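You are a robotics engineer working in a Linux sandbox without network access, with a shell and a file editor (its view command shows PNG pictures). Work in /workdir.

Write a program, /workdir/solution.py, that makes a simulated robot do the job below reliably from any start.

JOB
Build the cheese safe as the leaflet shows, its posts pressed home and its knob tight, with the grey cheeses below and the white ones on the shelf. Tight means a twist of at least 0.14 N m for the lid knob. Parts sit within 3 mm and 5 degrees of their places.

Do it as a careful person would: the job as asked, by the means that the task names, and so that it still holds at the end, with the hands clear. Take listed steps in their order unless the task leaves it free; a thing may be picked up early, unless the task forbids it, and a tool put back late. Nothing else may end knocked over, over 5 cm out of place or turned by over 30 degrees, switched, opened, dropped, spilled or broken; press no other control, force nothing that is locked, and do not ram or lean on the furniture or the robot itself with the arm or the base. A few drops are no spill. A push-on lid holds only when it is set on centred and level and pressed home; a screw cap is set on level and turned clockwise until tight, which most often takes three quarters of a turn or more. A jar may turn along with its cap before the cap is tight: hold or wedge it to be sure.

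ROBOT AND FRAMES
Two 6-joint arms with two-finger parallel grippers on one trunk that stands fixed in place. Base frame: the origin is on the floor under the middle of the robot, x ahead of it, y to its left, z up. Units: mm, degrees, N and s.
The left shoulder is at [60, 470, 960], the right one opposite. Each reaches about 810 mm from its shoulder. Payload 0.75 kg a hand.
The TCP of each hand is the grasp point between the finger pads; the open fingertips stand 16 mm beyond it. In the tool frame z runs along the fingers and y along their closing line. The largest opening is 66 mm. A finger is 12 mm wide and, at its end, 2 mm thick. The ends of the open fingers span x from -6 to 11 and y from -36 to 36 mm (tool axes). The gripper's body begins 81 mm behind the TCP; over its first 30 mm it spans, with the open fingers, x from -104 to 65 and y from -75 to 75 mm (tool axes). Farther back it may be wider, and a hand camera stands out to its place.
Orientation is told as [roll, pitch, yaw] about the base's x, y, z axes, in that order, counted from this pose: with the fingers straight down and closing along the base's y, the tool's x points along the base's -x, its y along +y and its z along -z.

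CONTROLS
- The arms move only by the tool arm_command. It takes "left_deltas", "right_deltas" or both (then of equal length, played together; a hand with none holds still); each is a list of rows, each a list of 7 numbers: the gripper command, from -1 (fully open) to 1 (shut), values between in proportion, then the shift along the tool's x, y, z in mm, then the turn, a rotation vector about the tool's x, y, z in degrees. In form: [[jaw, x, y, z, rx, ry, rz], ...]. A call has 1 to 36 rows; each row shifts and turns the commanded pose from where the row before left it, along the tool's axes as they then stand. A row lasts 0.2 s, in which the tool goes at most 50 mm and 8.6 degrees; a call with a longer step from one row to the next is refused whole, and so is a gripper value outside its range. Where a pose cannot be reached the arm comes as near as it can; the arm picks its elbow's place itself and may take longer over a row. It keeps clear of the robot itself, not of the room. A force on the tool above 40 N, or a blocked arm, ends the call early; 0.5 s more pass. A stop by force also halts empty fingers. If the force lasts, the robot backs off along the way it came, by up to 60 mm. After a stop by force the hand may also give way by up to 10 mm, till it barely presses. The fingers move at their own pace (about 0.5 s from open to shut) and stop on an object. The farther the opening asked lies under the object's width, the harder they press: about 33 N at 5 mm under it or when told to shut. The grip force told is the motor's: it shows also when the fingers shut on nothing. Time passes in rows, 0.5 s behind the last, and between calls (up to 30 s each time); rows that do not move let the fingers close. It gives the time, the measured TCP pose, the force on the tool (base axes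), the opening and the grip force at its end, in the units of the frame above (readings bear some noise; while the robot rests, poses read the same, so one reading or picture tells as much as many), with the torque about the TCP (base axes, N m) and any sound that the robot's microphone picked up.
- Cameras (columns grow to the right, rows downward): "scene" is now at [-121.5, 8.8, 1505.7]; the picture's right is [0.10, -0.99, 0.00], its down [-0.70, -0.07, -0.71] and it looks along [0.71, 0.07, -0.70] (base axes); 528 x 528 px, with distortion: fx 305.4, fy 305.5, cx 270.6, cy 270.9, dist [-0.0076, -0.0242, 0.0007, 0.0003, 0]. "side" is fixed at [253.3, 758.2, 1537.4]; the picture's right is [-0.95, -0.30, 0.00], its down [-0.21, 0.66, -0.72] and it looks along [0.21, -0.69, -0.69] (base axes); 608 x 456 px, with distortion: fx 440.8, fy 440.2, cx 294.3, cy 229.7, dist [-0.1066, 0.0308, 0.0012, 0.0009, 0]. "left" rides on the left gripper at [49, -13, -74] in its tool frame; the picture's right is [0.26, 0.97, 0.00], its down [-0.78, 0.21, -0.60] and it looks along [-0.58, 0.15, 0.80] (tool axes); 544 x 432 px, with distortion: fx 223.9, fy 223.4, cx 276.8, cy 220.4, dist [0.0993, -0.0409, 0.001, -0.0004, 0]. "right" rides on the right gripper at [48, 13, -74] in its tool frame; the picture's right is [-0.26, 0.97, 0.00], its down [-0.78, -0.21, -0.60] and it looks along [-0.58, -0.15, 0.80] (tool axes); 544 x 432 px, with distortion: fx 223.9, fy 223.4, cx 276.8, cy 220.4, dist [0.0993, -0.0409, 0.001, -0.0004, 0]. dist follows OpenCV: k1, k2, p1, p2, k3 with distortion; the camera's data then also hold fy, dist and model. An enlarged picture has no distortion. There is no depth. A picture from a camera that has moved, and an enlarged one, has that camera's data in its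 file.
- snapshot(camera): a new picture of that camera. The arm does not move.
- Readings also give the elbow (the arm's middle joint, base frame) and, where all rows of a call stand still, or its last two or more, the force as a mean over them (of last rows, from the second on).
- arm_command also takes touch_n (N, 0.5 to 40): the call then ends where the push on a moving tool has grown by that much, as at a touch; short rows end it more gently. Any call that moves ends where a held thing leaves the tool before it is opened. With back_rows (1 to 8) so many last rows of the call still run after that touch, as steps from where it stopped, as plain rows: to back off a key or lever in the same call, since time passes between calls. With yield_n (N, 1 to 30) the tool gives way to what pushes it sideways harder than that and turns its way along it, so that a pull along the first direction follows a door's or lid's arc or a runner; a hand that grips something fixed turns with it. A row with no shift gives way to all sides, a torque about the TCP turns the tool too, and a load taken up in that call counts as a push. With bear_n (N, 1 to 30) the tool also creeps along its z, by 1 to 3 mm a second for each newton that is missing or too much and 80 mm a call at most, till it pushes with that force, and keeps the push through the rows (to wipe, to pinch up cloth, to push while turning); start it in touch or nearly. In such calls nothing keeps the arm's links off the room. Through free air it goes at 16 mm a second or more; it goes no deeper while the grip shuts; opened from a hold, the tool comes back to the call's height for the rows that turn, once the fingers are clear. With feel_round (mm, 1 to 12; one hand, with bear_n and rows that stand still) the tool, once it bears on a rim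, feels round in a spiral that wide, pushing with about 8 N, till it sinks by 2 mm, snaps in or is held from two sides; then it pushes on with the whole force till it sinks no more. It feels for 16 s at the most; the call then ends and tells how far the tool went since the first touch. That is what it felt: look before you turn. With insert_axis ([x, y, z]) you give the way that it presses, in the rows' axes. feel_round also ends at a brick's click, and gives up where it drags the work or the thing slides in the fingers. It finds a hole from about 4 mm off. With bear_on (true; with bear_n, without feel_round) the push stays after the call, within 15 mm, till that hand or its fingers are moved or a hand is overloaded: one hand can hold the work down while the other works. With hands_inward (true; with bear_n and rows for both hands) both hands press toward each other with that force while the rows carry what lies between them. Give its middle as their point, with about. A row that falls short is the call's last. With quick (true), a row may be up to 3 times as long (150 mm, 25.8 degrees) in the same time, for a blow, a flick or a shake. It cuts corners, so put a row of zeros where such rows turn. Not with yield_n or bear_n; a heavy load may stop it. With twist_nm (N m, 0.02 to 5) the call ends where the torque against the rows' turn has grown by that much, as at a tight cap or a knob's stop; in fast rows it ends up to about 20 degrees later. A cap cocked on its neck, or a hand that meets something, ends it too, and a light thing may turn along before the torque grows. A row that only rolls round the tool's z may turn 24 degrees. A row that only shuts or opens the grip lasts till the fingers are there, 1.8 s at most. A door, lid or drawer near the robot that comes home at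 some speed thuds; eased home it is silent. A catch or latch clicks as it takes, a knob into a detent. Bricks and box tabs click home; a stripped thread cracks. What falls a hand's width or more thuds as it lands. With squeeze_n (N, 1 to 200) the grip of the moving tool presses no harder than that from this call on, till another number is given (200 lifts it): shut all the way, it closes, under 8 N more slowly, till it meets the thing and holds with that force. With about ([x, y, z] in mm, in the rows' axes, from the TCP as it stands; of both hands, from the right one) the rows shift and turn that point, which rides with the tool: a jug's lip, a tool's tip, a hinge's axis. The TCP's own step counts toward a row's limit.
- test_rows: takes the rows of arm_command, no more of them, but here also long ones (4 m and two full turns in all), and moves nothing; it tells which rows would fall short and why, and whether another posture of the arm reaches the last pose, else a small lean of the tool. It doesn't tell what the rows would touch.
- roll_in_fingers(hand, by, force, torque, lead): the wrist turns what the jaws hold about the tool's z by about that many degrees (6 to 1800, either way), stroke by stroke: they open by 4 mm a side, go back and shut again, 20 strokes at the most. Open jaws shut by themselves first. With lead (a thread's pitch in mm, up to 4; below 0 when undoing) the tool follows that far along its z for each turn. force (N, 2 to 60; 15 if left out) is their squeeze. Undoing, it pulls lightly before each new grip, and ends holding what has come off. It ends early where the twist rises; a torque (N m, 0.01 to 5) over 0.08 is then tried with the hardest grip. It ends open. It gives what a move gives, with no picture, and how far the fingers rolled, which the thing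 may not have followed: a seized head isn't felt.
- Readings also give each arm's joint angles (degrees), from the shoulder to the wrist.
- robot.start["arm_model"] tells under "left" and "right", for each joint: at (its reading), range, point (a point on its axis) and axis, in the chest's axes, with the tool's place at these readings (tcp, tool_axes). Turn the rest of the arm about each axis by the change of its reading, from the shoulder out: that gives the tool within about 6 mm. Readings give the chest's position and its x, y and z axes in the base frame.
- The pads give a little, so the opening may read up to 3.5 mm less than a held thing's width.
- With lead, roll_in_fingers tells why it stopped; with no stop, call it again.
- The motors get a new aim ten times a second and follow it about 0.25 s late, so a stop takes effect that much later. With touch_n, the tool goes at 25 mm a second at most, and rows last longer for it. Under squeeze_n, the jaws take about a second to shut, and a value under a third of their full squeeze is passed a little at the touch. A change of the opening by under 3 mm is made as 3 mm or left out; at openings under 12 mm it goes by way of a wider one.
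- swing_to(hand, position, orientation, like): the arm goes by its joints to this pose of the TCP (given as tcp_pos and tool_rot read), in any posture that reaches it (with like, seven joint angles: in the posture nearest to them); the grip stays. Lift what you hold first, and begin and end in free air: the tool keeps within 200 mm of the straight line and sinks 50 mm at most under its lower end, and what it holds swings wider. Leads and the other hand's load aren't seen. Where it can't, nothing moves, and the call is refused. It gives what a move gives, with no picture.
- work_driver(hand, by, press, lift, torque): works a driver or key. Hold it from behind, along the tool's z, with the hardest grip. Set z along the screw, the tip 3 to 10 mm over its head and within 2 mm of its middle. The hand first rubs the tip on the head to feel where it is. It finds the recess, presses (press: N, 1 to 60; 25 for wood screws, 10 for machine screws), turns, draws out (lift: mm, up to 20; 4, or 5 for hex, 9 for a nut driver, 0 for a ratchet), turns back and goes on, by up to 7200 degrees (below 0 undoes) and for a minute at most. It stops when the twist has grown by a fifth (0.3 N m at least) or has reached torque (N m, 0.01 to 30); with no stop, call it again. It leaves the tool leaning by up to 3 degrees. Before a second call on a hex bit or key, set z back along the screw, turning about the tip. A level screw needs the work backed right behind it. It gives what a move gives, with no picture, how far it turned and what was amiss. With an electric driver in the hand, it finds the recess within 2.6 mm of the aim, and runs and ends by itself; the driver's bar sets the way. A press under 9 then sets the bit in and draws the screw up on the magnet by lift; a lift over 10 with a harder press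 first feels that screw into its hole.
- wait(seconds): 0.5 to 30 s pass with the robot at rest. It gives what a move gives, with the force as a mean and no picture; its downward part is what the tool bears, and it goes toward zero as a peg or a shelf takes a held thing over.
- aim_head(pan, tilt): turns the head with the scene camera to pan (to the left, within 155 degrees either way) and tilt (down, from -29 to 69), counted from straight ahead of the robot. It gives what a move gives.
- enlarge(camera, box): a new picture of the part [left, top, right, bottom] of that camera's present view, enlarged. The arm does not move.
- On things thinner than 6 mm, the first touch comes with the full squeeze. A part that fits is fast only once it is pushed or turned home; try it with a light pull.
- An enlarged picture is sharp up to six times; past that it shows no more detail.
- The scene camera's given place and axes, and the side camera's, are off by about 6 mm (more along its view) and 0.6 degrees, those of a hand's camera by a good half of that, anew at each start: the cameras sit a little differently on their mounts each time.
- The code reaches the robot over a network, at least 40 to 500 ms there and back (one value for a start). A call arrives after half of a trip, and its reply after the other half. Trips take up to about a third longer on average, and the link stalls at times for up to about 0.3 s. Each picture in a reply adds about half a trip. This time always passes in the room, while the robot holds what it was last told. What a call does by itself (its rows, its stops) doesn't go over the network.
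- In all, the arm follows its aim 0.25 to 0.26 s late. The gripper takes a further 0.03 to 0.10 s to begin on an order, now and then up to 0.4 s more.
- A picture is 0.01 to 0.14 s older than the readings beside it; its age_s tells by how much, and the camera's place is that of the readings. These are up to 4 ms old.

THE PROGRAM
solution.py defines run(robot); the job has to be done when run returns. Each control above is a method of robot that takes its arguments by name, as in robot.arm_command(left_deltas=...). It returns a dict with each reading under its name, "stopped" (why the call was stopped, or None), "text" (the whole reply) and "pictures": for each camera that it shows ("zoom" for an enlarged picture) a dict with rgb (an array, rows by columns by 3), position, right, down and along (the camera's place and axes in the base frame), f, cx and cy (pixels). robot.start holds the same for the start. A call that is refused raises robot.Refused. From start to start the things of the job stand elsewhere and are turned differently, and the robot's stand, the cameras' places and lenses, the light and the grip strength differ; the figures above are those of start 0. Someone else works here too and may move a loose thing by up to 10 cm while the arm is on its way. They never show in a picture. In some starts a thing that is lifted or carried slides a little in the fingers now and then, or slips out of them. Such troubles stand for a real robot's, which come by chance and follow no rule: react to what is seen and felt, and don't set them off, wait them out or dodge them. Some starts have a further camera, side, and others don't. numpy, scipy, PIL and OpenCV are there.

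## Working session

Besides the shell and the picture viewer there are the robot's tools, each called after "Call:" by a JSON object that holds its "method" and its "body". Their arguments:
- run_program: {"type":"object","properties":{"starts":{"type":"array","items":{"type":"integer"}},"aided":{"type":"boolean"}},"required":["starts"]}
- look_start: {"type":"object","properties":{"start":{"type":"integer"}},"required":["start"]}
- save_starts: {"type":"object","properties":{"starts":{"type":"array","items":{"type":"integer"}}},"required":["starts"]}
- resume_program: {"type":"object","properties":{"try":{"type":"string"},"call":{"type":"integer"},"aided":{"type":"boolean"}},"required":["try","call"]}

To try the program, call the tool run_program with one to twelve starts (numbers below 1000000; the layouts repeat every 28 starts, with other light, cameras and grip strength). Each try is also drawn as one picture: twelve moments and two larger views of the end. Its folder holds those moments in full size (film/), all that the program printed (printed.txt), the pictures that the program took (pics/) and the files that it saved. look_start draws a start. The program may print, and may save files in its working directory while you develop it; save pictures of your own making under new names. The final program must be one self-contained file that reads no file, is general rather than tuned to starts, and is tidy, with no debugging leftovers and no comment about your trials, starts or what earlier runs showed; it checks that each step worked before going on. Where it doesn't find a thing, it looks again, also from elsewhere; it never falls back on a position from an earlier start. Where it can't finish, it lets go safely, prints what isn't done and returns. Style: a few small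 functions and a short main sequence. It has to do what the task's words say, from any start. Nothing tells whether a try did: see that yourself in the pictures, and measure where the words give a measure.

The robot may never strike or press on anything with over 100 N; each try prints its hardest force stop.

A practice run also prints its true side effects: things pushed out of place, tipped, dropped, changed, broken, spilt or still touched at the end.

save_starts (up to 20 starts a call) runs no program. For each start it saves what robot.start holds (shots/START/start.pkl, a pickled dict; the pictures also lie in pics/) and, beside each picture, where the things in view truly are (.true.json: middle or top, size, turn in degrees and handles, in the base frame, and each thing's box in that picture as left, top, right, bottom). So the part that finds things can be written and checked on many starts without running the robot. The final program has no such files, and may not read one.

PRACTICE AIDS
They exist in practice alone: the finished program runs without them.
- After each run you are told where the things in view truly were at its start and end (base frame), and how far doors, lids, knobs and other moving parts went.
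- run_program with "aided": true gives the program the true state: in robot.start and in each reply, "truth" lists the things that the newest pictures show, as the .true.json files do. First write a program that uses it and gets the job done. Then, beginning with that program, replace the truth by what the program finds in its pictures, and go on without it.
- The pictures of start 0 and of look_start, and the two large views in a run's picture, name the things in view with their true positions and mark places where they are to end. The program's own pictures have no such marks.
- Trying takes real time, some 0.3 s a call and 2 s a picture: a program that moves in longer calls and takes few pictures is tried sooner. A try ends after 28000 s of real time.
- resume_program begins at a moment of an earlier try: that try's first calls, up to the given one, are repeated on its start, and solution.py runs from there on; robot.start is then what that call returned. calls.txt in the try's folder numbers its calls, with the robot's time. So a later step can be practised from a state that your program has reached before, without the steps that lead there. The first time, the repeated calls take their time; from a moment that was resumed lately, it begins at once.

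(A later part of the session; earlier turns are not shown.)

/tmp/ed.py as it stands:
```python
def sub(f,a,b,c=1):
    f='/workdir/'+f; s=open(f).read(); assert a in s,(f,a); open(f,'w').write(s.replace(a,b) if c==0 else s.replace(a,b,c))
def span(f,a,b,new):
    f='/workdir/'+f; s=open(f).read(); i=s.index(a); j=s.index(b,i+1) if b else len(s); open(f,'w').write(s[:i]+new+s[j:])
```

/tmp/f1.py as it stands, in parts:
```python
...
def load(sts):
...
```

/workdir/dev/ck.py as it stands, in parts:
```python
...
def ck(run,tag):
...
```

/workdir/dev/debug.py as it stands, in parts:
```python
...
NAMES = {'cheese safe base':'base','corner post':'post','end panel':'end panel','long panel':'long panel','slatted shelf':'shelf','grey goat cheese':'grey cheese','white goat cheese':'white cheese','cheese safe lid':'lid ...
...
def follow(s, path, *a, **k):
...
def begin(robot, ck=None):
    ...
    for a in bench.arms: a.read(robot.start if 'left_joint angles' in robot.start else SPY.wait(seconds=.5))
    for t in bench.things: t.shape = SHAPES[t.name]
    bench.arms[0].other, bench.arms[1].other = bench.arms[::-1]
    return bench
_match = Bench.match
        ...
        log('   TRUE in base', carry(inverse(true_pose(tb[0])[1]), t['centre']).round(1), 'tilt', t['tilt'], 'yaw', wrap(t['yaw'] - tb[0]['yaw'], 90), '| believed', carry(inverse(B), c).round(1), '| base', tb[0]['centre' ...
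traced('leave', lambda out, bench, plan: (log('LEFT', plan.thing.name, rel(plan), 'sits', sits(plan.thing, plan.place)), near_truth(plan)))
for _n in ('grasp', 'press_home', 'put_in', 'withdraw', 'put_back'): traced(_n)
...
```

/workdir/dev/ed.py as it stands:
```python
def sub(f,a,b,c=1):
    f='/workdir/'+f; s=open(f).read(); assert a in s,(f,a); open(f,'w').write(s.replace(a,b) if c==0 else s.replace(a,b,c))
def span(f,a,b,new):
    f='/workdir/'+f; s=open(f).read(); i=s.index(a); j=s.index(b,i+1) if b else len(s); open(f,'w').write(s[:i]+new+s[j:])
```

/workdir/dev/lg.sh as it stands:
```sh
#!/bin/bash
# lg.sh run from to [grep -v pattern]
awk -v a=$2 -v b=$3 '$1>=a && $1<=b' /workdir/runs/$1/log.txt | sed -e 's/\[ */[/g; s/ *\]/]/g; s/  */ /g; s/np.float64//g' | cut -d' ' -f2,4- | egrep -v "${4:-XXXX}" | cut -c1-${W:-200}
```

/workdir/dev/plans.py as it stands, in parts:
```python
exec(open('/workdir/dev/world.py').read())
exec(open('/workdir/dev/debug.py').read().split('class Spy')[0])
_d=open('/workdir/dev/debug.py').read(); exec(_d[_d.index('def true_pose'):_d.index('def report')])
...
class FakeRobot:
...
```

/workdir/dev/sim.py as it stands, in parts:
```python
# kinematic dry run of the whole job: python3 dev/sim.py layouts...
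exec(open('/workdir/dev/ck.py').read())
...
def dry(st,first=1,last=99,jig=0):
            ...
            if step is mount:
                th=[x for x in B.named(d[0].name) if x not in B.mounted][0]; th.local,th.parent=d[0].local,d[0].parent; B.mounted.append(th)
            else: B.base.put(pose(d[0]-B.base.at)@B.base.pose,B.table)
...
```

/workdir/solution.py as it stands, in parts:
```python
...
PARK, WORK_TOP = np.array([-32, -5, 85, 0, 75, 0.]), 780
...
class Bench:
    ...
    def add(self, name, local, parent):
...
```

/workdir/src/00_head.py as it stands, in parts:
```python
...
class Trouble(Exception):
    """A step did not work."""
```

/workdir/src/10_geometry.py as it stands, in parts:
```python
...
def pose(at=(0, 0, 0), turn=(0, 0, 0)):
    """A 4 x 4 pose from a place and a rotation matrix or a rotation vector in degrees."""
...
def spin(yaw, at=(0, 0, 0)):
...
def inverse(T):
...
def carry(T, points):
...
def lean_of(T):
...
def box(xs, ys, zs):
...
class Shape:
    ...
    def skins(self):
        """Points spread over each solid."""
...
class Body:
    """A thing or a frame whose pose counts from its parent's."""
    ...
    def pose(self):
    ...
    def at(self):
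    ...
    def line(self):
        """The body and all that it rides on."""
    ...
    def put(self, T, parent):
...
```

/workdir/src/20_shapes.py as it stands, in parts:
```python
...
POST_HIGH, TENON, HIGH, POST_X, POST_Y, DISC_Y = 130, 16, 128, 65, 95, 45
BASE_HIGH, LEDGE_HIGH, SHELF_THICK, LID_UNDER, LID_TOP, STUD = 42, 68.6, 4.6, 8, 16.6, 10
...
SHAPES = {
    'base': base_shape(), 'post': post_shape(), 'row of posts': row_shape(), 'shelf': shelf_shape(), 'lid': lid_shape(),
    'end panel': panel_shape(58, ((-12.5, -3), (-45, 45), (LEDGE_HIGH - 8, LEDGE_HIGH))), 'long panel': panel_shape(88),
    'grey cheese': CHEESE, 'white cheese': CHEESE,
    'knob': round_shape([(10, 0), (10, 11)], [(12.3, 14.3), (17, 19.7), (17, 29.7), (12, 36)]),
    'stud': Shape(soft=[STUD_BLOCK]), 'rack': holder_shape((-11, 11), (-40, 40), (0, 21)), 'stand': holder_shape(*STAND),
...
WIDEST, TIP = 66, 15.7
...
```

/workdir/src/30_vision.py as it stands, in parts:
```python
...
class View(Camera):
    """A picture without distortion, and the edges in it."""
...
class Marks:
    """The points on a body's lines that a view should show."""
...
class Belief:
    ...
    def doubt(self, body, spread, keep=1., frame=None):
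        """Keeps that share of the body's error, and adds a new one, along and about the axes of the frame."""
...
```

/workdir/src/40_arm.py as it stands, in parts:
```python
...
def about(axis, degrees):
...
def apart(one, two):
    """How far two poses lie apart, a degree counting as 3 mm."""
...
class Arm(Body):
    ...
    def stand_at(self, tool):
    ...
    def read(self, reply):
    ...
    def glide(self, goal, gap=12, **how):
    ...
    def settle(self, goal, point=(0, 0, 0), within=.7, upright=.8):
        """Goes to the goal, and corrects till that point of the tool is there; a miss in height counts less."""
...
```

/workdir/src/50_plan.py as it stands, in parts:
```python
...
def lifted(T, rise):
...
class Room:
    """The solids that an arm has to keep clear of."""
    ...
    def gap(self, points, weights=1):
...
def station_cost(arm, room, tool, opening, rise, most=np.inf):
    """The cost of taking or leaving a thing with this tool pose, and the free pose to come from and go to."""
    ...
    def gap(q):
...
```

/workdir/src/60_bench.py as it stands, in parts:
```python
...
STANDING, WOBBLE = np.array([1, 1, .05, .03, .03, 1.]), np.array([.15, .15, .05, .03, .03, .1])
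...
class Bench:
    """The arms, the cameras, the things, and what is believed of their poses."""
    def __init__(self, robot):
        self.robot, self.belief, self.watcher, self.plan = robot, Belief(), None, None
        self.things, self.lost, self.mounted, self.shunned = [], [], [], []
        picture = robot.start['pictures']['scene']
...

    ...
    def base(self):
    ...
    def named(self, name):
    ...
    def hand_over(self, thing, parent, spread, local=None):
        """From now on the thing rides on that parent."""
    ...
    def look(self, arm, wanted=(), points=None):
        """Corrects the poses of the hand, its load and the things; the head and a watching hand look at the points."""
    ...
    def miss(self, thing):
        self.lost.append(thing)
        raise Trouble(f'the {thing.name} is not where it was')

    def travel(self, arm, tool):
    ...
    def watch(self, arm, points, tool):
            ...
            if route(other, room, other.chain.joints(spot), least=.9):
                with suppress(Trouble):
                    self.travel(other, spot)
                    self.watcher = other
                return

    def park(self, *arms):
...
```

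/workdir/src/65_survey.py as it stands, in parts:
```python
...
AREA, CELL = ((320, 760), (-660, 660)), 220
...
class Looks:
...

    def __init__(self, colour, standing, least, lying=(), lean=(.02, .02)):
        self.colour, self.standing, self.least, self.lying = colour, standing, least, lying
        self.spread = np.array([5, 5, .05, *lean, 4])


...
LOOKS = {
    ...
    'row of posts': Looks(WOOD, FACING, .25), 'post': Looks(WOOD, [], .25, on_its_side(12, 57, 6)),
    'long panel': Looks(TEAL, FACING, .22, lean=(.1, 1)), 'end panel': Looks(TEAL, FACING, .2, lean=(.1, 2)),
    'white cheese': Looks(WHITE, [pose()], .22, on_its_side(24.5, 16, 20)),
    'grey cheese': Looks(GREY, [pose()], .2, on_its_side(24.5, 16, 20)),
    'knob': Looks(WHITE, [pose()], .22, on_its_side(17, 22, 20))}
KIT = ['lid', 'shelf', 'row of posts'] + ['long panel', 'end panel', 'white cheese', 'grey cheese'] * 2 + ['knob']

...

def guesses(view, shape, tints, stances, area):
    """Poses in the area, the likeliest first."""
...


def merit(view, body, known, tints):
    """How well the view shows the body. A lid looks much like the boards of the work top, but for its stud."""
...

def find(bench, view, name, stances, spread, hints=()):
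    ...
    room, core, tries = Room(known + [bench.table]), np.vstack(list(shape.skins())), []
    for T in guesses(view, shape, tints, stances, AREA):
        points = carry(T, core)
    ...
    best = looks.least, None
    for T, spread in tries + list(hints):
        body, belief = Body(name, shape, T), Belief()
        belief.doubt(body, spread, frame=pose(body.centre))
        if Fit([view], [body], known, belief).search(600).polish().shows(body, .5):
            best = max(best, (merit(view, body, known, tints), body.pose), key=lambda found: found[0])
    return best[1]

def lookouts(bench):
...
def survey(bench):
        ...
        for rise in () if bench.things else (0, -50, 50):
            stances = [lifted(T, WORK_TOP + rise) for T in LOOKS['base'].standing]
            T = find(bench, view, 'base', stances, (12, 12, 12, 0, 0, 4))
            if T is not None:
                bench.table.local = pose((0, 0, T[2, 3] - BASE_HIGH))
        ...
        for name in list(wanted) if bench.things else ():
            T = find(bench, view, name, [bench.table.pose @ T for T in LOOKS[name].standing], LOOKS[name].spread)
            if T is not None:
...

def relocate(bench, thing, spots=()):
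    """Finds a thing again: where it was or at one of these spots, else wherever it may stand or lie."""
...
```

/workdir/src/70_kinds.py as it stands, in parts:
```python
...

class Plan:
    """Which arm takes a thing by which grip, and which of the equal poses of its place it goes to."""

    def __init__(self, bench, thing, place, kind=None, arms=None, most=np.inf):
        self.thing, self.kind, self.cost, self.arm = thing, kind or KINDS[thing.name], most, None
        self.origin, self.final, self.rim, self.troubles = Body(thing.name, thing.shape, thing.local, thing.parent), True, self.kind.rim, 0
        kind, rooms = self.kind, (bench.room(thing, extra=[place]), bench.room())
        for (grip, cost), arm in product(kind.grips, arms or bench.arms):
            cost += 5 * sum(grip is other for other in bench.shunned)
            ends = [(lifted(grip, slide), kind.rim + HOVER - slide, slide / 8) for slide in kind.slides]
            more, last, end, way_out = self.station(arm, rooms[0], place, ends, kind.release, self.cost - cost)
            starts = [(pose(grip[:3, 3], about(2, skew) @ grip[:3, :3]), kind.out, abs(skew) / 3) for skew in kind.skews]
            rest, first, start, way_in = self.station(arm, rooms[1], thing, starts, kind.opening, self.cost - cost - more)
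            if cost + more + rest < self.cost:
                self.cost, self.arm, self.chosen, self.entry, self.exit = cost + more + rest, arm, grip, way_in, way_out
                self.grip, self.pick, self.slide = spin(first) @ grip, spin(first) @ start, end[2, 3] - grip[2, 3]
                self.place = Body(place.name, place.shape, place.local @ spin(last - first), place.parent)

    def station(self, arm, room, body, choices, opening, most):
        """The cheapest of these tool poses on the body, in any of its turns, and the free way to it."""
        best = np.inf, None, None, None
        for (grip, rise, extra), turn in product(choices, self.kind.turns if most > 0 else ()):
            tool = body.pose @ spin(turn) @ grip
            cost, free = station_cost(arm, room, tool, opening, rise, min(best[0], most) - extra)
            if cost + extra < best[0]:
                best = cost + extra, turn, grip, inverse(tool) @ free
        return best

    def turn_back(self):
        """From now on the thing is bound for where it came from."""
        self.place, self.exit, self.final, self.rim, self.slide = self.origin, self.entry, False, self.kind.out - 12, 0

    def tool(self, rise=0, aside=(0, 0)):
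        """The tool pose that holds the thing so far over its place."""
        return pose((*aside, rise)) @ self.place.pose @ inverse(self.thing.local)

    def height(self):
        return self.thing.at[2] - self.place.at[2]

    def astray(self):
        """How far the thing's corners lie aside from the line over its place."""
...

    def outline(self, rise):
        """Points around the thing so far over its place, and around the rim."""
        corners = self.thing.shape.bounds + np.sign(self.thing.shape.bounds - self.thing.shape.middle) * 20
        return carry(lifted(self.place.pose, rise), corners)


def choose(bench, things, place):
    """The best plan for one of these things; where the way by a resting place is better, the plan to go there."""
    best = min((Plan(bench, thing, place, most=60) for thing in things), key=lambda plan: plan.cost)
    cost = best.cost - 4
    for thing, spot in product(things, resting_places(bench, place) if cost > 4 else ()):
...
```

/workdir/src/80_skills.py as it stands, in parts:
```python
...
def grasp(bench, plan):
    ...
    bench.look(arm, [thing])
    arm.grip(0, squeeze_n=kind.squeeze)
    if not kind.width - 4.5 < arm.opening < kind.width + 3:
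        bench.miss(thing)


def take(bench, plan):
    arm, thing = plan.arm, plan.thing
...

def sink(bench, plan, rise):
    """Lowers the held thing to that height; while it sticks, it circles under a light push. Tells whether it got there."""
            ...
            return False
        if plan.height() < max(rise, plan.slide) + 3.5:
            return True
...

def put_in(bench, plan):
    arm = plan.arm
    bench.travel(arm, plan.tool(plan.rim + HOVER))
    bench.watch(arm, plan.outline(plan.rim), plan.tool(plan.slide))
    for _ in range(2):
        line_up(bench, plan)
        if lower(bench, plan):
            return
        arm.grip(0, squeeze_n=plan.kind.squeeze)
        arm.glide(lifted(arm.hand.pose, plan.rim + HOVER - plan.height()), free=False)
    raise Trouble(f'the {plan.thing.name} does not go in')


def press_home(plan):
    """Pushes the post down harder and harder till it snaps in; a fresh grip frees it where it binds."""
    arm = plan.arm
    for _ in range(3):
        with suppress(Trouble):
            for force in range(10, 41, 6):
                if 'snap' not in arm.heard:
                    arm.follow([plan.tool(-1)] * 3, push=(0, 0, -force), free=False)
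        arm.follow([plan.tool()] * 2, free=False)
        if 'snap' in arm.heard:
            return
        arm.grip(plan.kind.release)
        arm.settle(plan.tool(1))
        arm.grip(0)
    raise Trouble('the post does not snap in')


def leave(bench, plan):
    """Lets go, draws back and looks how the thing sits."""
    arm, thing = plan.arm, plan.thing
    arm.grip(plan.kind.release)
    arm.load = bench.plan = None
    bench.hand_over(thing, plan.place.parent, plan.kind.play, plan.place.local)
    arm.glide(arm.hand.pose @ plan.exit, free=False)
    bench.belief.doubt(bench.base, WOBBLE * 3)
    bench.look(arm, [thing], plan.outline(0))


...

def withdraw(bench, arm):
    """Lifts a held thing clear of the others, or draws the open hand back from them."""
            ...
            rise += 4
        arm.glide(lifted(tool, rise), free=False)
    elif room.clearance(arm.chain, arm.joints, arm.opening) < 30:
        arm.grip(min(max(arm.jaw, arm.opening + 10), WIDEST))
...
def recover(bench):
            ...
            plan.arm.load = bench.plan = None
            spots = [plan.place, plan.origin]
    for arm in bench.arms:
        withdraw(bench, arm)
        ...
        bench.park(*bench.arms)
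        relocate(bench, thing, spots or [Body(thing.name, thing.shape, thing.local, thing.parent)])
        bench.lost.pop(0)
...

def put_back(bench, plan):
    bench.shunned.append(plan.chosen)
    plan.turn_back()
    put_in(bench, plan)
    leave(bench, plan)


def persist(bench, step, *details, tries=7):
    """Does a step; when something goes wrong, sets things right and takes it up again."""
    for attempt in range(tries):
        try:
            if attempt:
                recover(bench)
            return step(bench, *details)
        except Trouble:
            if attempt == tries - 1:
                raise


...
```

```bash
cd /workdir; cat > /tmp/e3.py <<'EOF'
exec(open('/workdir/dev/ed.py').read())
f='src/70_kinds.py'
span(f,"class Plan:","    def tool(self",'''class Plan:
    """Which arm takes a thing by which grip, and which of the equal poses of its place it goes to."""

    def __init__(self, bench, thing, place, kind=None, arms=None, most=np.inf):
        kind = self.kind = kind or KINDS[thing.name]
        self.thing, self.origin = thing, Body(thing.name, thing.shape, thing.local, thing.parent)
        self.cost, self.arm, self.final, self.rim, self.troubles = most, None, True, kind.rim, 0
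        rooms = bench.room(thing, extra=[place]), bench.room()
        for (grip, cost), arm in product(kind.grips, arms or bench.arms):
            cost += 5 * sum(grip is other for other in bench.shunned)
            more, last, end, way_out = self.ending(arm, rooms[0], place, grip, kind.slides, self.cost - cost)
            starts = [(pose(grip[:3, 3], about(2, skew) @ grip[:3, :3]), kind.out, abs(skew) / 3) for skew in kind.skews]
            rest, first, start, way_in = self.station(arm, rooms[1], thing, starts, kind.opening, self.cost - cost - more)
            if cost + more + rest < self.cost:
                self.cost, self.arm, self.chosen, self.entry, self.exit = cost + more + rest, arm, grip, way_in, way_out
                self.grip, self.pick, self.slide = spin(first) @ grip, spin(first) @ start, end[2, 3] - grip[2, 3]
                self.held, self.place = self.grip, Body(place.name, place.shape, place.local @ spin(last - first), place.parent)

    def station(self, arm, room, body, choices, opening, most):
        """The cheapest of these tool poses on the body, in any of its turns, and the free way to it."""
        best = np.inf, None, None, None
        for (grip, rise, extra), turn in product(choices, self.kind.turns if most > 0 else ()):
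            tool = body.pose @ spin(turn) @ grip
            cost, free = station_cost(arm, room, tool, opening, rise, min(best[0], most) - extra)
            if cost + extra < best[0]:
                best = cost + extra, turn, grip, inverse(tool) @ free
        return best

    def ending(self, arm, room, place, grip, slides, most):
        ends = [(lifted(grip, slide), self.rim + HOVER - slide, slide / 8) for slide in slides]
        return self.station(arm, room, place, ends, self.kind.release, most)

    def slid(self):
        return apart(self.held, inverse(self.thing.local)) > 13

    def adapt(self, bench):
        """Chooses anew how the thing goes to its place, as it now lies in the fingers."""
        grip, place = inverse(self.thing.local), self.place
        slides = range(0, 61, 10) if self.kind.guide and self.final else [0]
        _, turn, end, way_out = self.ending(self.arm, bench.room(self.thing, [place]), place, grip, slides, 80)
        if end is None:
            raise Trouble(f'the {place.name} has slid too far in the fingers')
        self.held, self.exit, self.slide, place.local = grip, way_out, end[2, 3] - grip[2, 3], place.local @ spin(turn)

    def turn_back(self):
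        """From now on the thing is bound for where it came from."""
        self.place, self.held, self.exit = self.origin, self.grip, self.entry
        self.final, self.rim, self.slide = False, self.kind.out - 12 if self.kind.rim else 0, 0

''')
f='src/80_skills.py'
sub(f,"""    arm.grip(0, squeeze_n=kind.squeeze)
    if not kind.width - 4.5 < arm.opening < kind.width + 3:
""","""    arm.grip(0, squeeze_n=kind.guide or kind.squeeze)
    if not .9 * kind.width - 2.5 < arm.opening < 1.1 * kind.width + 2.5:
""")
span(f,"def take(","def sink(",'''def hoist(arm, rise):
    """Lifts the load straight up, and pulls harder where it sticks."""
    goal = lifted(arm.hand.pose, rise)
    for pull in (0, 4, 8, 12):
        arm.glide(goal, push=(0, 0, pull), free=False)
        if arm.hand.at[2] > goal[2, 3] - 6:
            return
    raise Trouble(f'the {arm.load.name} sticks')


def take(bench, plan):
    """Takes the thing out of its holder or its place. A panel is held lightly till then, so that it doesn't bind."""
    arm, thing, kind = plan.arm, plan.thing, plan.kind
    bench.park(arm.other)
    grasp(bench, plan)
    rise = max(kind.out, plan.rim + HOVER - plan.height() if plan.astray() < 15 else 0)
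    arm.load, arm.heard, bench.plan = thing, '', plan
    bench.hand_over(thing, arm.hand, (1.2, 1.2, 1.2, 1.5, 1.5, 1.5), inverse(plan.grip))
    hoist(arm, rise)
    if kind.guide:
        arm.grip(0, squeeze_n=kind.squeeze)
    bench.look(arm, [thing], around(thing.shape, thing.pose))


def line_up(bench, plan):
    """Brings the held thing just over the rim of its place, unless it has slid in the fingers."""
    arm, rise = plan.arm, plan.rim + 8
    for _ in range(5):
        bench.look(arm, [bench.base] * (plan.final and len(bench.mounted) < 5) + [plan.thing], plan.outline(rise))
        if plan.slid() or plan.height() < plan.rim + 8 and plan.astray() < 1.6:
            break
        rise = plan.rim + (4 if plan.astray() < 5 else 8)
        arm.settle(plan.tool(rise), plan.thing.local[:3, 3], upright=.3)


''')
sub(f,"max(rise, plan.slide) + 3.5:","max(rise, plan.slide) + (3.5 if plan.rim else 11):")
span(f,"def put_in(","def withdraw(",'''def put_in(bench, plan):
    arm, tries = plan.arm, 2
    while tries > 0:
        if plan.slid():
            plan.adapt(bench)
        bench.travel(arm, plan.tool(plan.rim + HOVER))
        bench.watch(arm, plan.outline(plan.rim), plan.tool(plan.slide))
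        line_up(bench, plan)
        if plan.slid():
            tries -= .5
        elif lower(bench, plan):
            return
        else:
            tries -= 1
            hoist(arm, plan.rim + HOVER - plan.height())
            arm.grip(0, squeeze_n=plan.kind.squeeze)
    raise Trouble(f'the {plan.thing.name} does not go in')


def press_home(plan):
    """Pushes the post down harder and harder till it snaps in; a fresh grip frees it where it binds."""
    arm = plan.arm
    for _ in range(3):
        with suppress(Trouble):
            for force in range(10, 41, 6):
                if 'snap' not in arm.heard:
                    arm.follow([plan.tool(-1)] * 3, push=(0, 0, -force), free=False)
        arm.follow([arm.hand.pose] * 2, free=False)
        if 'snap' in arm.heard:
            return
        arm.grip(plan.kind.release)
        arm.settle(plan.tool(1))
        arm.grip(0)
    raise Trouble('the post does not snap in')


def leave(bench, plan):
    """Lets go, draws back and looks how the thing sits."""
    arm, thing = plan.arm, plan.thing
    arm.load = bench.plan = None
    bench.hand_over(thing, plan.place.parent, plan.kind.play, plan.place.local)
    arm.grip(plan.kind.release)
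    arm.glide(arm.hand.pose @ plan.exit, free=False)
    bench.belief.doubt(bench.base, WOBBLE * 3)
    bench.look(arm, [thing], plan.outline(0))


def sits(thing, place, within):
    off = thing.centre - place.centre
    return np.linalg.norm(off[:2]) < within and abs(off[2]) < 3.2 and lean_of(thing.pose) < 4


def mount(bench, place):
    """Brings a part to its place, by way of a resting place if need be, and sets it anew if it sits badly."""
    for within in (2, 2, 2.2, 2.5, 2.8):
        spare = [thing for thing in bench.named(place.name) if thing not in bench.mounted.values()]
        begun = [thing for thing in spare if thing.parent is not bench.table]
        if not bench.plan and place.name != 'post' and begun and sits(begun[0], place, within):
            bench.mounted[place] = begun[0]
        if place in bench.mounted:
            return
        if not bench.plan:
            take(bench, choose(bench, begun or spare, place))
        plan = bench.plan
        put_in(bench, plan)
        if place.name == 'post' and plan.final:
            press_home(plan)
            bench.mounted[place] = plan.thing
        leave(bench, plan)
    raise Trouble(f'the {place.name} does not sit well')


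''')
sub(f,"""        arm.glide(lifted(tool, rise), free=False)
    elif""","""        hoist(arm, rise)
    elif""")
sub(f,"""            spots = [plan.place, plan.origin]
""","""            spots = [plan.origin.pose] + [lifted(plan.place.pose, rise) for rise in range(0, int(plan.rim) + 1, 14)]
""")
sub(f,"spots or [Body(thing.name, thing.shape, thing.local, thing.parent)])","spots or [thing.pose])")
sub(f,"""def put_back(bench, plan):
    bench.shunned.append(plan.chosen)
    plan.turn_back()
    put_in(bench, plan)
    leave(bench, plan)
""",'''def put_back(bench, plan):
    bench.shunned.append(plan.chosen)
    plan.turn_back()
    put_in(bench, plan)
    leave(bench, plan)


def set_down(bench, arm):
    """Lowers the held thing onto whatever is under it, and lets go."""
    room, skin, drop = bench.room(arm.load), carry(arm.load.pose, np.vstack(list(arm.load.shape.skins()))), 0
    while room.gap(skin - (0, 0, drop)) > 2 and drop < 300:
        drop += 2
    with suppress(Trouble):
        arm.glide(lifted(arm.hand.pose, -drop), gap=5, free=False)
    arm.load.put(arm.load.pose, bench.table)
    arm.load = bench.plan = None
    arm.grip(min(arm.opening + 15, WIDEST))
''')
f='src/70_kinds.py'
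span(f,"    def outline(self","def choose(",'''    def outline(self, rise):
        return around(self.thing.shape, lifted(self.place.pose, rise))


def around(shape, T):
    """Points around a thing at that pose."""
    return carry(T, shape.bounds + 20 * np.sign(shape.bounds - shape.middle))


''')
f='src/90_main.py'
sub(f,"""        with suppress(Trouble):
            withdraw(bench, arm)
""","""        with suppress(Trouble):
            if arm.load:
                set_down(bench, arm)
            withdraw(bench, arm)
""")
f='src/60_bench.py'
sub(f,"self.things, self.lost, self.mounted, self.shunned = [], [], [], []","self.things, self.lost, self.misses, self.shunned, self.mounted = [], [], [], [], {}")
sub(f,"        self.lost.append(thing)\n","        self.lost.append(thing)\n        self.misses.append(thing.centre)\n")
sub('dev/debug.py',"sits(plan.thing, plan.place))","sits(plan.thing, plan.place, 2))")
sub('dev/debug.py',"    for t in bench.things: t.shape = SHAPES[t.name]\n","    for t in bench.things: t.shape = SHAPES[t.name]\n    if isinstance(bench.mounted, list): bench.mounted, bench.misses = dict(enumerate(bench.mounted)), []\n")
sub('dev/sim.py',"B.mounted.append(th)","B.mounted[d[0]]=th")
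EOF
python3 /tmp/e3.py; cat /tmp/o1 /tmp/o2
```

```text
t28/pano ba 55/29 li 74/28 sh 60/00 ro 46/27 lo 45/20 en 33/26 wh 48/13 gr 47/18 lo 63/29 en 32/16 wh 42/09 gr 34/06 kn 39/10 93s
t29/pano ba 52/34 li 68/31 sh 60/00 ro 43/27 lo 45/24 en 36/27 wh 45/16 gr 48/16 lo 57/26 en 30/13 wh 43/11 gr 30/12 kn 38/00 90s
t33/pano ba 48/32 li 66/26 sh 48/00 ro 41/27 lo 41/20 en 31/22 wh 55/23 gr 44/12 lo 55/22 en 30/14 wh 45/23 gr 41/09 kn 41/00 91s
t34/pano ba 46/00 li 48/32 sh 61/00 ro 40/24 lo 46/21 en 30/24 wh 46/14 gr 41/18 lo 39/19 en 27/14 wh 39/10 gr 25/07 kn 33/11 93s
t37/pano ba 47/22 li 50/28 sh 54/00 ro 49/27 lo 45/20 en 36/24 wh 55/20 gr 60/16 lo 62/24 en 35/19 wh 54/18 gr 39/10 kn 35/18 86s
t38/pano ba 45/25 li 66/34 sh 54/00 ro 44/28 lo 44/18 en 32/24 wh 49/15 gr 45/17 lo 57/21 en 30/15 wh 45/11 gr 32/06 kn 38/00 90s
t40/pano ba 48/29 li 66/34 sh 59/00 ro 45/26 lo 49/22 en 32/27 wh 58/19 gr 47/16 lo 46/22 en 28/13 wh 52/19 gr 27/08 kn 39/00 84s
_start0_ ba 50/31 li 76/28 sh 58/00 ro 46/28 lo 45/22 en 33/29 wh 52/18 gr 42/19 lo 61/21 en 31/11 wh 49/16 gr 41/10 kn 40/00 94s
_start1_ ba 48/35 li 74/31 sh 60/00 ro 43/26 lo 45/24 en 31/26 wh 45/18 gr 52/23 lo 43/17 en 27/13 wh 42/18 gr 36/16 kn 35/00 91s
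start22_ ba 46/28 li 74/33 sh 55/00 ro 42/25 lo 44/20 en 30/27 wh 49/18 gr 50/15 lo 42/19 en 25/14 wh 43/11 gr 32/10 kn 36/00 88s
_start2_ ba 46/33 li 68/26 sh 55/00 ro 43/28 lo 50/22 en 34/25 wh 53/30 gr 41/15 lo 63/20 en 34/14 wh 54/23 gr 38/09 kn 35/16 94s
_start3_ ba 44/34 li 59/28 sh 58/00 ro 43/24 lo 47/24 en 31/32!! wh 46/19 gr 35/32 lo 28/21 en 28/25 wh 42/19 gr 31/14 kn 45/00 85s
_start4_ ba 55/35 li 66/26 sh 63/00 ro 42/25 lo 43/20 en 26/26 wh 46/13 gr 46/18 lo 41/17 en 25/11 wh 46/00 gr 22/07 kn 33/00 93s
_start6_ ba 44/25 li 64/29 sh 60/00 ro 42/25 lo 46/20 en 31/24 wh 46/21 gr 41/28 lo 57/22 en 30/12 wh 44/16 gr 31/19 kn 36/00 86s
```

```bash
cd /workdir; pkill -f dev/l.py; cat > /tmp/e4.py <<'EOF'
exec(open('/workdir/dev/ed.py').read())
f='src/65_survey.py'
sub(f,"KIT = ['lid', 'shelf', 'row of posts'] + ['long panel', 'end panel', 'white cheese', 'grey cheese'] * 2 + ['knob']",
      "KIT = ['lid', 'shelf', 'row of posts', *['long panel'] * 2, *['end panel'] * 2, *['white cheese', 'grey cheese'] * 2, 'knob']\nTOPS = {'lid': LID_TOP, 'shelf': SHELF_THICK, 'base': 0, 'stand': TENON}")
span(f,"def guesses(","def merit(",'''def guesses(view, shape, tints, stances):
    """Poses in a square around each of these, the likeliest first."""
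    shifts, found = box(*[np.arange(2, CELL, 4) - CELL / 2] * 2, [0]), []
    for stance in stances:
        score = support(Marks(view, Body('guess', shape, stance), [], most=90), tints, 3, shifts)
        for _ in range(5):
            best = score.argmax()
            found.append((score[best], pose(shifts[best]) @ stance))
            score[np.linalg.norm(shifts - shifts[best], axis=1) < 15] = -1
    return [T for _, T in sorted(found, key=lambda guess: -guess[0])]


def all_over(stances, z):
    return [pose((x, y, z)) @ T for x, y, T in product(*(range(low + CELL // 2, high, CELL) for low, high in AREA), stances)]


''')
sub(f,"for T in guesses(view, shape, tints, stances, AREA):","for T in guesses(view, shape, tints, stances):")
sub(f,"""    for T, spread in tries + list(hints):
""","""    for T, spread in tries + [(T, (1.5, 1.5, 4, 1, 1, 1)) for T in hints]:
""")
sub(f,"""            best = max(best, (merit(view, body, known, tints), body.pose), key=lambda found: found[0])
""","""            missed = sum(np.linalg.norm(body.centre - centre) < 20 for centre in bench.misses)
            best = max(best, (merit(view, body, known, tints) - .06 * missed, body.pose), key=lambda found: found[0])
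""")
sub(f,"""            stances = [lifted(T, WORK_TOP + rise) for T in LOOKS['base'].standing]
            T = find(bench, view, 'base', stances, (12, 12, 12, 0, 0, 4))
""","""            T = find(bench, view, 'base', all_over(LOOKS['base'].standing, WORK_TOP + rise), (12, 12, 12, 0, 0, 4))
""")
sub(f,"[bench.table.pose @ T for T in LOOKS[name].standing]","all_over(LOOKS[name].standing, bench.table.at[2])")
span(f,"def relocate(",None,'''def relocate(bench, thing, hints):
    """Finds a thing again: at one of these poses, or wherever else it may stand or lie."""
    looks = LOOKS[thing.name]
    tops = [top for name in TOPS for top in bench.named(name) if thing not in top.line()]
    stances = all_over(looks.standing + looks.lying, bench.table.at[2])
    stances += [pose(top.at + (0, 0, TOPS[top.name])) @ T for top, T in product(tops, looks.standing + looks.lying)]
    for view in lookouts(bench):
        T = find(bench, view, thing.name, stances, looks.spread, hints)
        if T is not None:
            centre = carry(T, [thing.shape.middle])
            under = [top for top in tops if centre[0, 2] > top.at[2] and Room([top]).gap(centre * (1, 1, 0) + (0, 0, top.centre[2])) < 10]
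            thing.put(T, max(under, key=lambda top: top.at[2], default=bench.table))
            return pin(bench, view, [thing])
    raise Trouble(f'the {thing.name} is nowhere to be seen')
''')
sub(f,"def __init__(self, colour, standing, least, lying=(), lean=(.02, .02)):\n        self.colour, self.standing, self.least, self.lying = colour, standing, least, lying",
      "def __init__(self, colour, standing, least, lying=(), lean=(.02, .02)):\n        self.colour, self.standing, self.least, self.lying = colour, standing, least, list(lying)")
EOF
python3 /tmp/e4.py; ./mk.sh; python3 dev/lint.py; (python3 dev/l.py pano/016_start3_start.pkl pano/016_start4_start.pkl pano/016_start7_start.pkl runs/023_start34/pano/0009.pkl > /tmp/o1 2>&1 &  python3 dev/l.py runs/023_start{48,54,50}/pano/0009.pkl runs/023_start47/pano/0008.pkl > /tmp/o2 2>&1; wait); cat /tmp/o1 /tmp/o2
```

```text
unused ['run']
unused attrs ['part']
_start3_ ba 44/34 li 59/28 sh 58/00 ro 43/24 lo 47/24 lo 45/20 en 28/25 en 29/25 wh 46/19 gr 35/32 wh 42/19 gr 31/10 kn 45/00 90s
_start4_ ba 55/35 li 66/26 sh 63/00 ro 42/25 lo 43/20 lo 41/17 en 26/11 en 25/11 wh 46/13 gr 46/18 wh 46/00 gr 22/07 kn 33/00 93s
_start7_ ba 48/37 li 71/22 sh 61/00 ro 41/24 lo 45/16 lo 38/17 en 29/12 en 28/11 wh 42/11 gr 37/24 wh 39/09 gr 27/10 kn 36/12 88s
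t34/pano ba 46/00 li 48/32 sh 61/00 ro 40/24 lo 46/21 lo 39/19 en 30/15 en 27/14 wh 46/14 gr 41/18 wh 39/10 gr 25/07 kn 33/11 90s
t48/pano ba 45/00 li 55/28 sh 59/00 ro 46/26 lo 50/24 lo 47/21 en 33/14 en 27/19 wh 61/22 gr 44/23 wh 54/23 gr 38/00 kn 43/00 88s
t54/pano ba 47/35 li 73/28 sh 59/00 ro 45/29 lo 48/21 lo 47/19 en 32/16 en 31/16 wh 61/22 gr 41/15 wh 55/22 gr 41/10 kn 41/09 92s
t50/pano ba 50/28 li 61/31 sh 56/00 ro 47/28 lo 47/23 lo 45/22 en 34/19 en 28/19 wh 51/14 gr 56/18 wh 49/13 gr 39/05 kn 36/00 85s
t47/pano ba 48/28 li 69/31 sh 56/00 ro 44/28 lo 50/21 lo 42/19 en 35/00 en 34/00 wh 58/33 gr 54/18 wh 55/19 gr 41/05 kn 43/12 89s
```

```bash
cd /workdir; sed -i "s/'end panel': Looks(TEAL, FACING, .2, /'end panel': Looks(TEAL, FACING, .18, /; s/'grey cheese': Looks(GREY, \[pose()\], .2,/'grey cheese': Looks(GREY, [pose()], .17,/" src/65_survey.py
cat > dev/reloc.py <<'EOF'
exec(open('/workdir/dev/ck.py').read())
_m=merit; REC=[]
def merit(view,body,*a):
    o=_m(view,body,*a); REC.append((round(float(o),2),body.centre.round().tolist(),round(lean_of(body.pose)))); return o
run,n,name=sys.argv[1:4]
d=pickle.load(open(f'/workdir/runs/{run}/pano/{n}.pkl','rb')); d['rgb']=cv2.imdecode(d['rgb'],1)[...,::-1].copy()
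b=Bench(FakeRobot(0)); b.head.local=d['T']
for a in b.arms: a.stand_at(a.chain.tool(PARK))
b.table.local=pose((0,0,d['bodies'][0][1][2,3]-BASE_HIGH))
for nm,T,p in d['bodies']: b.add(nm,inverse(b.table.pose)@T,b.table)
tr=[np.array(x['centre']) for x in d['truth'] if NAMES.get(x['name'])==name]
print('truth',tr,[t.centre.round() for t in b.named(name)])
th=b.named(name)[int(sys.argv[4])]; b.lost=[th]
v=View(d,b.eye); lookouts=lambda bench: iter([v]); t=time.time()
hints=[th.pose] if 'panel' not in name else [b.base.pose@spin(90*s,(0,95*s,z)) for s in (1,-1) for z in range(0,131,14)]
relocate(b,th,hints); print(th.centre.round(),th.parent.name,sorted(REC,reverse=True)[:5],'%.0fs'%(time.time()-t))
EOF
grep -h "TROUBLE\|PLAN" runs/023_start38/log.txt | tail -8 | cut -c1-150; grep -h "TROUBLE\|PLAN" runs/023_start29/log.txt | tail -12 | cut -c1-150;  grep -h "TROUBLE\|PLAN" runs/023_start50/log.txt | tail -12 | cut -c1-150
```

```text
 550  927.4 PLAN white cheese left final cost 2.2 grip [-0.18  0.49 23.21] tilt 52 roll 0 head -69 -79 spare 202 54 slide 0
 566  965.1 TROUBLE stopped in row 10 (left hand): the held thing left the tool; the commanded pose is now the measured one @ drive<travel<put_in<moun
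 574  976.1 TROUBLE the white cheese is out of reach @ choose<mount<_run_code
 574  976.1 TROUBLE the white cheese is out of reach @ choose<mount<_run_code
 574  976.1 TROUBLE the white cheese is out of reach @ choose<mount<_run_code
 574  976.1 TROUBLE the white cheese is out of reach @ choose<mount<_run_code
 574  976.1 TROUBLE the white cheese is out of reach @ choose<mount<_run_code
 574  976.1 TROUBLE the white cheese is out of reach @ choose<mount<_run_code
 495  996.3 PLAN white cheese left final cost 1.8 grip [ 1.32  3.61 20.79] tilt 20 roll 180 head -110 -70 spare 214 54 slide 0
 531 1078.1 PLAN white cheese left final cost 1.8 grip [-2.29 -2.73 21.31] tilt 12 roll 180 head 49 60 spare 171 41 slide 0
 563 1152.1 PLAN long panel left final cost 9.1 grip [  0.     7.56 119.9 ] tilt 60 roll 180 head -82 -90 spare 22 57 slide 10
 600 1241.3 TROUBLE stopped in row 3 (left hand): the held thing left the tool; the commanded pose is now the measured one @ drive<glide<settle<line_u
 616 1310.9 PLAN long panel left final cost 22.4 grip [  0.    28.43 125.8 ] tilt 51 roll 0 head -85 -90 spare 72 51 slide 0
 625 1327.1 TROUBLE the long panel is not where it was @ miss<look<grasp<take<mount
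 638 1382.3 PLAN long panel left final cost 14.0 grip [  0.    53.43 125.8 ] tilt 50 roll 0 head -88 -90 spare 13 58 slide 10
 647 1403.7 TROUBLE the long panel is not where it was @ miss<look<grasp<take<mount
 673 1549.3 TROUBLE the long panel is nowhere to be seen @ relocate<recover<_run_code<_run_module_as_main
 680 1578.8 TROUBLE the long panel is out of reach @ choose<mount<_run_code
 680 1578.8 TROUBLE the long panel is out of reach @ choose<mount<_run_code
 680 1578.8 TROUBLE the long panel is out of reach @ choose<mount<_run_code
 172  320.6 PLAN post right final cost 1.3 grip [-4.78 -0.   58.55] tilt 70 roll 180 head -0 -1 spare 206 219 slide 0
 249  444.6 PLAN grey cheese right final cost 5.5 grip [-2.73 -3.25 19.07] tilt 44 roll 180 head 49 -41 spare 35 40 slide 0
 297  516.1 PLAN grey cheese left RELAY cost 1.3 grip [-0.73  4.13 19.66] tilt 36 roll 180 head -78 -19 spare 111 117 slide 0
 313  572.5 TROUBLE the arm fell short @ drive<travel<watch<put_in
 318  577.2 TROUBLE the arm fell short @ drive<travel<watch<put_in
 365  627.1 TROUBLE the grey cheese does not go in @ put_in<put_back<recover
 425  689.3 TROUBLE the grey cheese does not go in @ put_in<put_back<recover
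 477  732.0 TROUBLE the grey cheese does not go in @ put_in<put_back<recover
 526  784.3 TROUBLE the grey cheese does not go in @ put_in<put_back<recover
 600  844.7 PLAN grey cheese left RELAY cost 1.5 grip [-0.7   4.   20.24] tilt 28 roll 180 head -79 -29 spare 92 109 slide 0
 611  876.4 TROUBLE stopped in row 5 (left hand): the held thing left the tool; the commanded pose is now the measured one @ drive<glide<take<mount
 617  892.2 TROUBLE the grey cheese is not seen in the hand @ look<line_up<put_in<put_back
```

```bash
cd /workdir; W=210 dev/lg.sh 023_start50 604 620 'zzz' | cut -c1-230; echo; W=210 dev/lg.sh 023_start38 562 570 ' fit '; echo; W=210 dev/lg.sh 023_start29 597 606 ' fit '
```

```text
604 fit ['l221'] base:61/0.93 shelf:202/0.86 post:112/0.98 white:27/0.96 end p:125/0.74 white:48/1.00 grey :48/1.00 | hand(1.1,0.3) | chi 6
605 move l 3 at [506.8 111. 828.8] err [-0.39 -0.06 0.67] [0.08 -0.04 0.28] F [-3. 1.2 0.1] op 64.0 
606 fit ['l221'] base:69/0.93 shelf:104/0.91 post:78/0.99 white:21/1.00 end p:74/0.77 white:60/1.00 grey :57/0.96 | | chi 3
607 move l 3 at [509.9 99.3 805.8] err [0.42 -0.21 -0.28] [-0.1 -0.14 0.44] F [-2.6 1.4 1.] op 64.0 
608 fit ['l221'] base:63/1.00 post:9/1.00 white:19/1.00 end p:41/0.80 white:42/1.00 grey :66/0.91 | | chi 2
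610 TEXT arm_command stopped in row 5 (left hand): the held thing left the tool; the commanded pose is now the measured one ['stopped in row 5 (left hand): the held thing left the tool; the commanded pose is no
611 TROUBLE stopped in row 5 (left hand): the held thing left the tool; the commanded pose is now the measured one @ drive<glide<take<mount
611 GAVE UP grey cheese
611 > put_back
611 > put_in
612 move l 1 at [510. 99.5 850.4] err [0.55 -0.05 2.33] [0.07 0.08 -0.34] F [2. -2.1 -0.6] op 0.0 
614 move r 53 at [320.4 -12.4 918.5] err [-5.81 -1.69 -3.29] [0.07 0.4 0.41] F [1.1 0.8 1.8] op 65.9 
614 > line_up
617 fit ['l221'] base:83/0.92 post:132/0.94 white:22/0.91 end p:188/0.79 | hand(0.7,0.3) | chi 5
617 fit ['s1756'] base:92/0.97 post:190/0.87 post:93/0.97 white:60/1.00 long :34/0.91 end p:113/0.79 white:54/1.00 | | chi 0
617 fit ['r571'] base:85/0.94 shelf:197/0.87 post:220/0.96 post:123/0.93 white:48/1.00 end p:16/0.94 white:45/0.96 | | chi 2
617 fit ['l221', 's1756', 'r571'] grey :115/0.14 | grey (3.1,2.5) | chi 8
617 fit ['l221', 's1756', 'r571'] grey :120/0.38 | grey (9.8,7.4) | chi 8
617 fit ['l221', 's1756', 'r571'] grey :115/0.14 | grey (3.1,2.5) | chi 8
617 TROUBLE the grey cheese is not seen in the hand @ look<line_up<put_in<put_back
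617 > withdraw
618 move l 1 at [509.9 103.1 850.] err [-1.89 1.56 -0.09] [0.28 0.35 -0.37] F [-0.7 -0.1 -0.9] op 0.0 {'free': False}
620 move l 35 at [408.7 691. 1133.7] err [-1.93 1.87 -1.49] [0.26 0.27 0.37] F [2.4 1.9 2.1] op 0.0 
620 > withdraw

563 move l 4 at [511.9 287. 845.8] err [-4.87 1.73 -0.46] [0.23 0.34 0.24] F [2.8 -0.3 -1.9] op 47.8 {'free': False}
564 > put_in
565 TEXT arm_command stopped in row 10 (left hand): the held thing left the tool; the commanded pose is now the measured one ['heard: thud', 'stopped in row 10 (left hand): the held thing left the tool; the com
566 TROUBLE stopped in row 10 (left hand): the held thing left the tool; the commanded pose is now the measured one @ drive<travel<put_in<mount
567 > withdraw
569 move l 5 at [496.5 325.6 1066.9] err [-1.05 1.93 2.46] [0.21 -0.08 -0.1] F [-0.1 -0.2 -1.3] op 15.1 {'free': False}
569 > withdraw
570 move l 15 at [409.1 690.1 1138.5] err [-1.56 1.01 3.36] [0.1 -0.29 0.27] F [0.5 0. -1.2] op 15.1 

599 TEXT arm_command stopped in row 3 (left hand): the held thing left the tool; the commanded pose is now the measured one ['stopped in row 3 (left hand): the held thing left the tool; the commanded pose is no
600 TROUBLE stopped in row 3 (left hand): the held thing left the tool; the commanded pose is now the measured one @ drive<glide<settle<line_up
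601 > withdraw
603 move l 5 at [576.4 169.7 1123.7] err [-3.3 -3.98 2.04] [-0.11 0. -0.05] F [1.7 -1.6 -0.6] op 9.9 {'free': False}
603 > withdraw
605 move l 23 at [410.1 684.9 1128.8] err [-0.58 -4.22 -6.37] [-0.28 0.65 -0.5] F [2.3 1.3 2.2] op 9.9 
```

```bash
cd /workdir; python3 dev/reloc.py 023_start38 0573 'white cheese' 0 & python3 dev/reloc.py 023_start38 0573 'white cheese' 1; wait; python3 dev/reloc.py 023_start29 0610 'long panel' 0 &  python3 dev/reloc.py 023_start29 0610 'long panel' 1; wait
```

```text
truth [array([422., 200., 800.]), array([506., 296., 800.])] [array([ 511.,  287., 1027.]), array([428., 200., 800.])]
[515. 297. 801.] table [(0.45, [513.0, 296.0, 801.0], 0), (0.42, [505.0, 292.0, 809.0], 90), (0.41, [505.0, 292.0, 809.0], 90), (0.4, [505.0, 292.0, 809.0], 90), (0.4, [505.0, 292.0, 809.0], 90)] 4s
truth [array([422., 200., 800.]), array([506., 296., 800.])] [array([ 511.,  287., 1027.]), array([428., 200., 800.])]
[430. 201. 801.] table [(0.5, [428.0, 200.0, 801.0], 0), (0.49, [429.0, 200.0, 800.0], 0), (0.49, [421.0, 198.0, 809.0], 90), (0.49, [421.0, 198.0, 809.0], 90), (0.45, [513.0, 296.0, 801.0], 0)] 4s
truth [array([580., 134., 980.]), array([ 665., -120.,  848.])] [array([ 578.,  130., 1020.]), array([ 662., -120.,  849.])]
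truth [array([580., 134., 980.]), array([ 665., -120.,  848.])] [array([ 578.,  130., 1020.]), array([ 662., -120.,  849.])]
[ 665. -119.  850.] table [(0.6, [661.0, -119.0, 850.0], 1), (0.6, [661.0, -119.0, 850.0], 1), (0.6, [661.0, -119.0, 850.0], 0), (0.59, [661.0, -119.0, 850.0], 1), (0.59, [661.0, -119.0, 850.0], 1)] 8sTraceback (most recent call last):
  File "/workdir/dev/reloc.py", line 16, in <module>
    relocate(b,th,hints); print(th.centre.round(),th.parent.name,sorted(REC,reverse=True)[:5],'%.0fs'%(time.time()-t))
    ~~~~~~~~^^^^^^^^^^^^
  File "/workdir/src/65_survey.py", line 175, in relocate
    raise Trouble(f'the {thing.name} is nowhere to be seen')
Trouble: the long panel is nowhere to be seen
```

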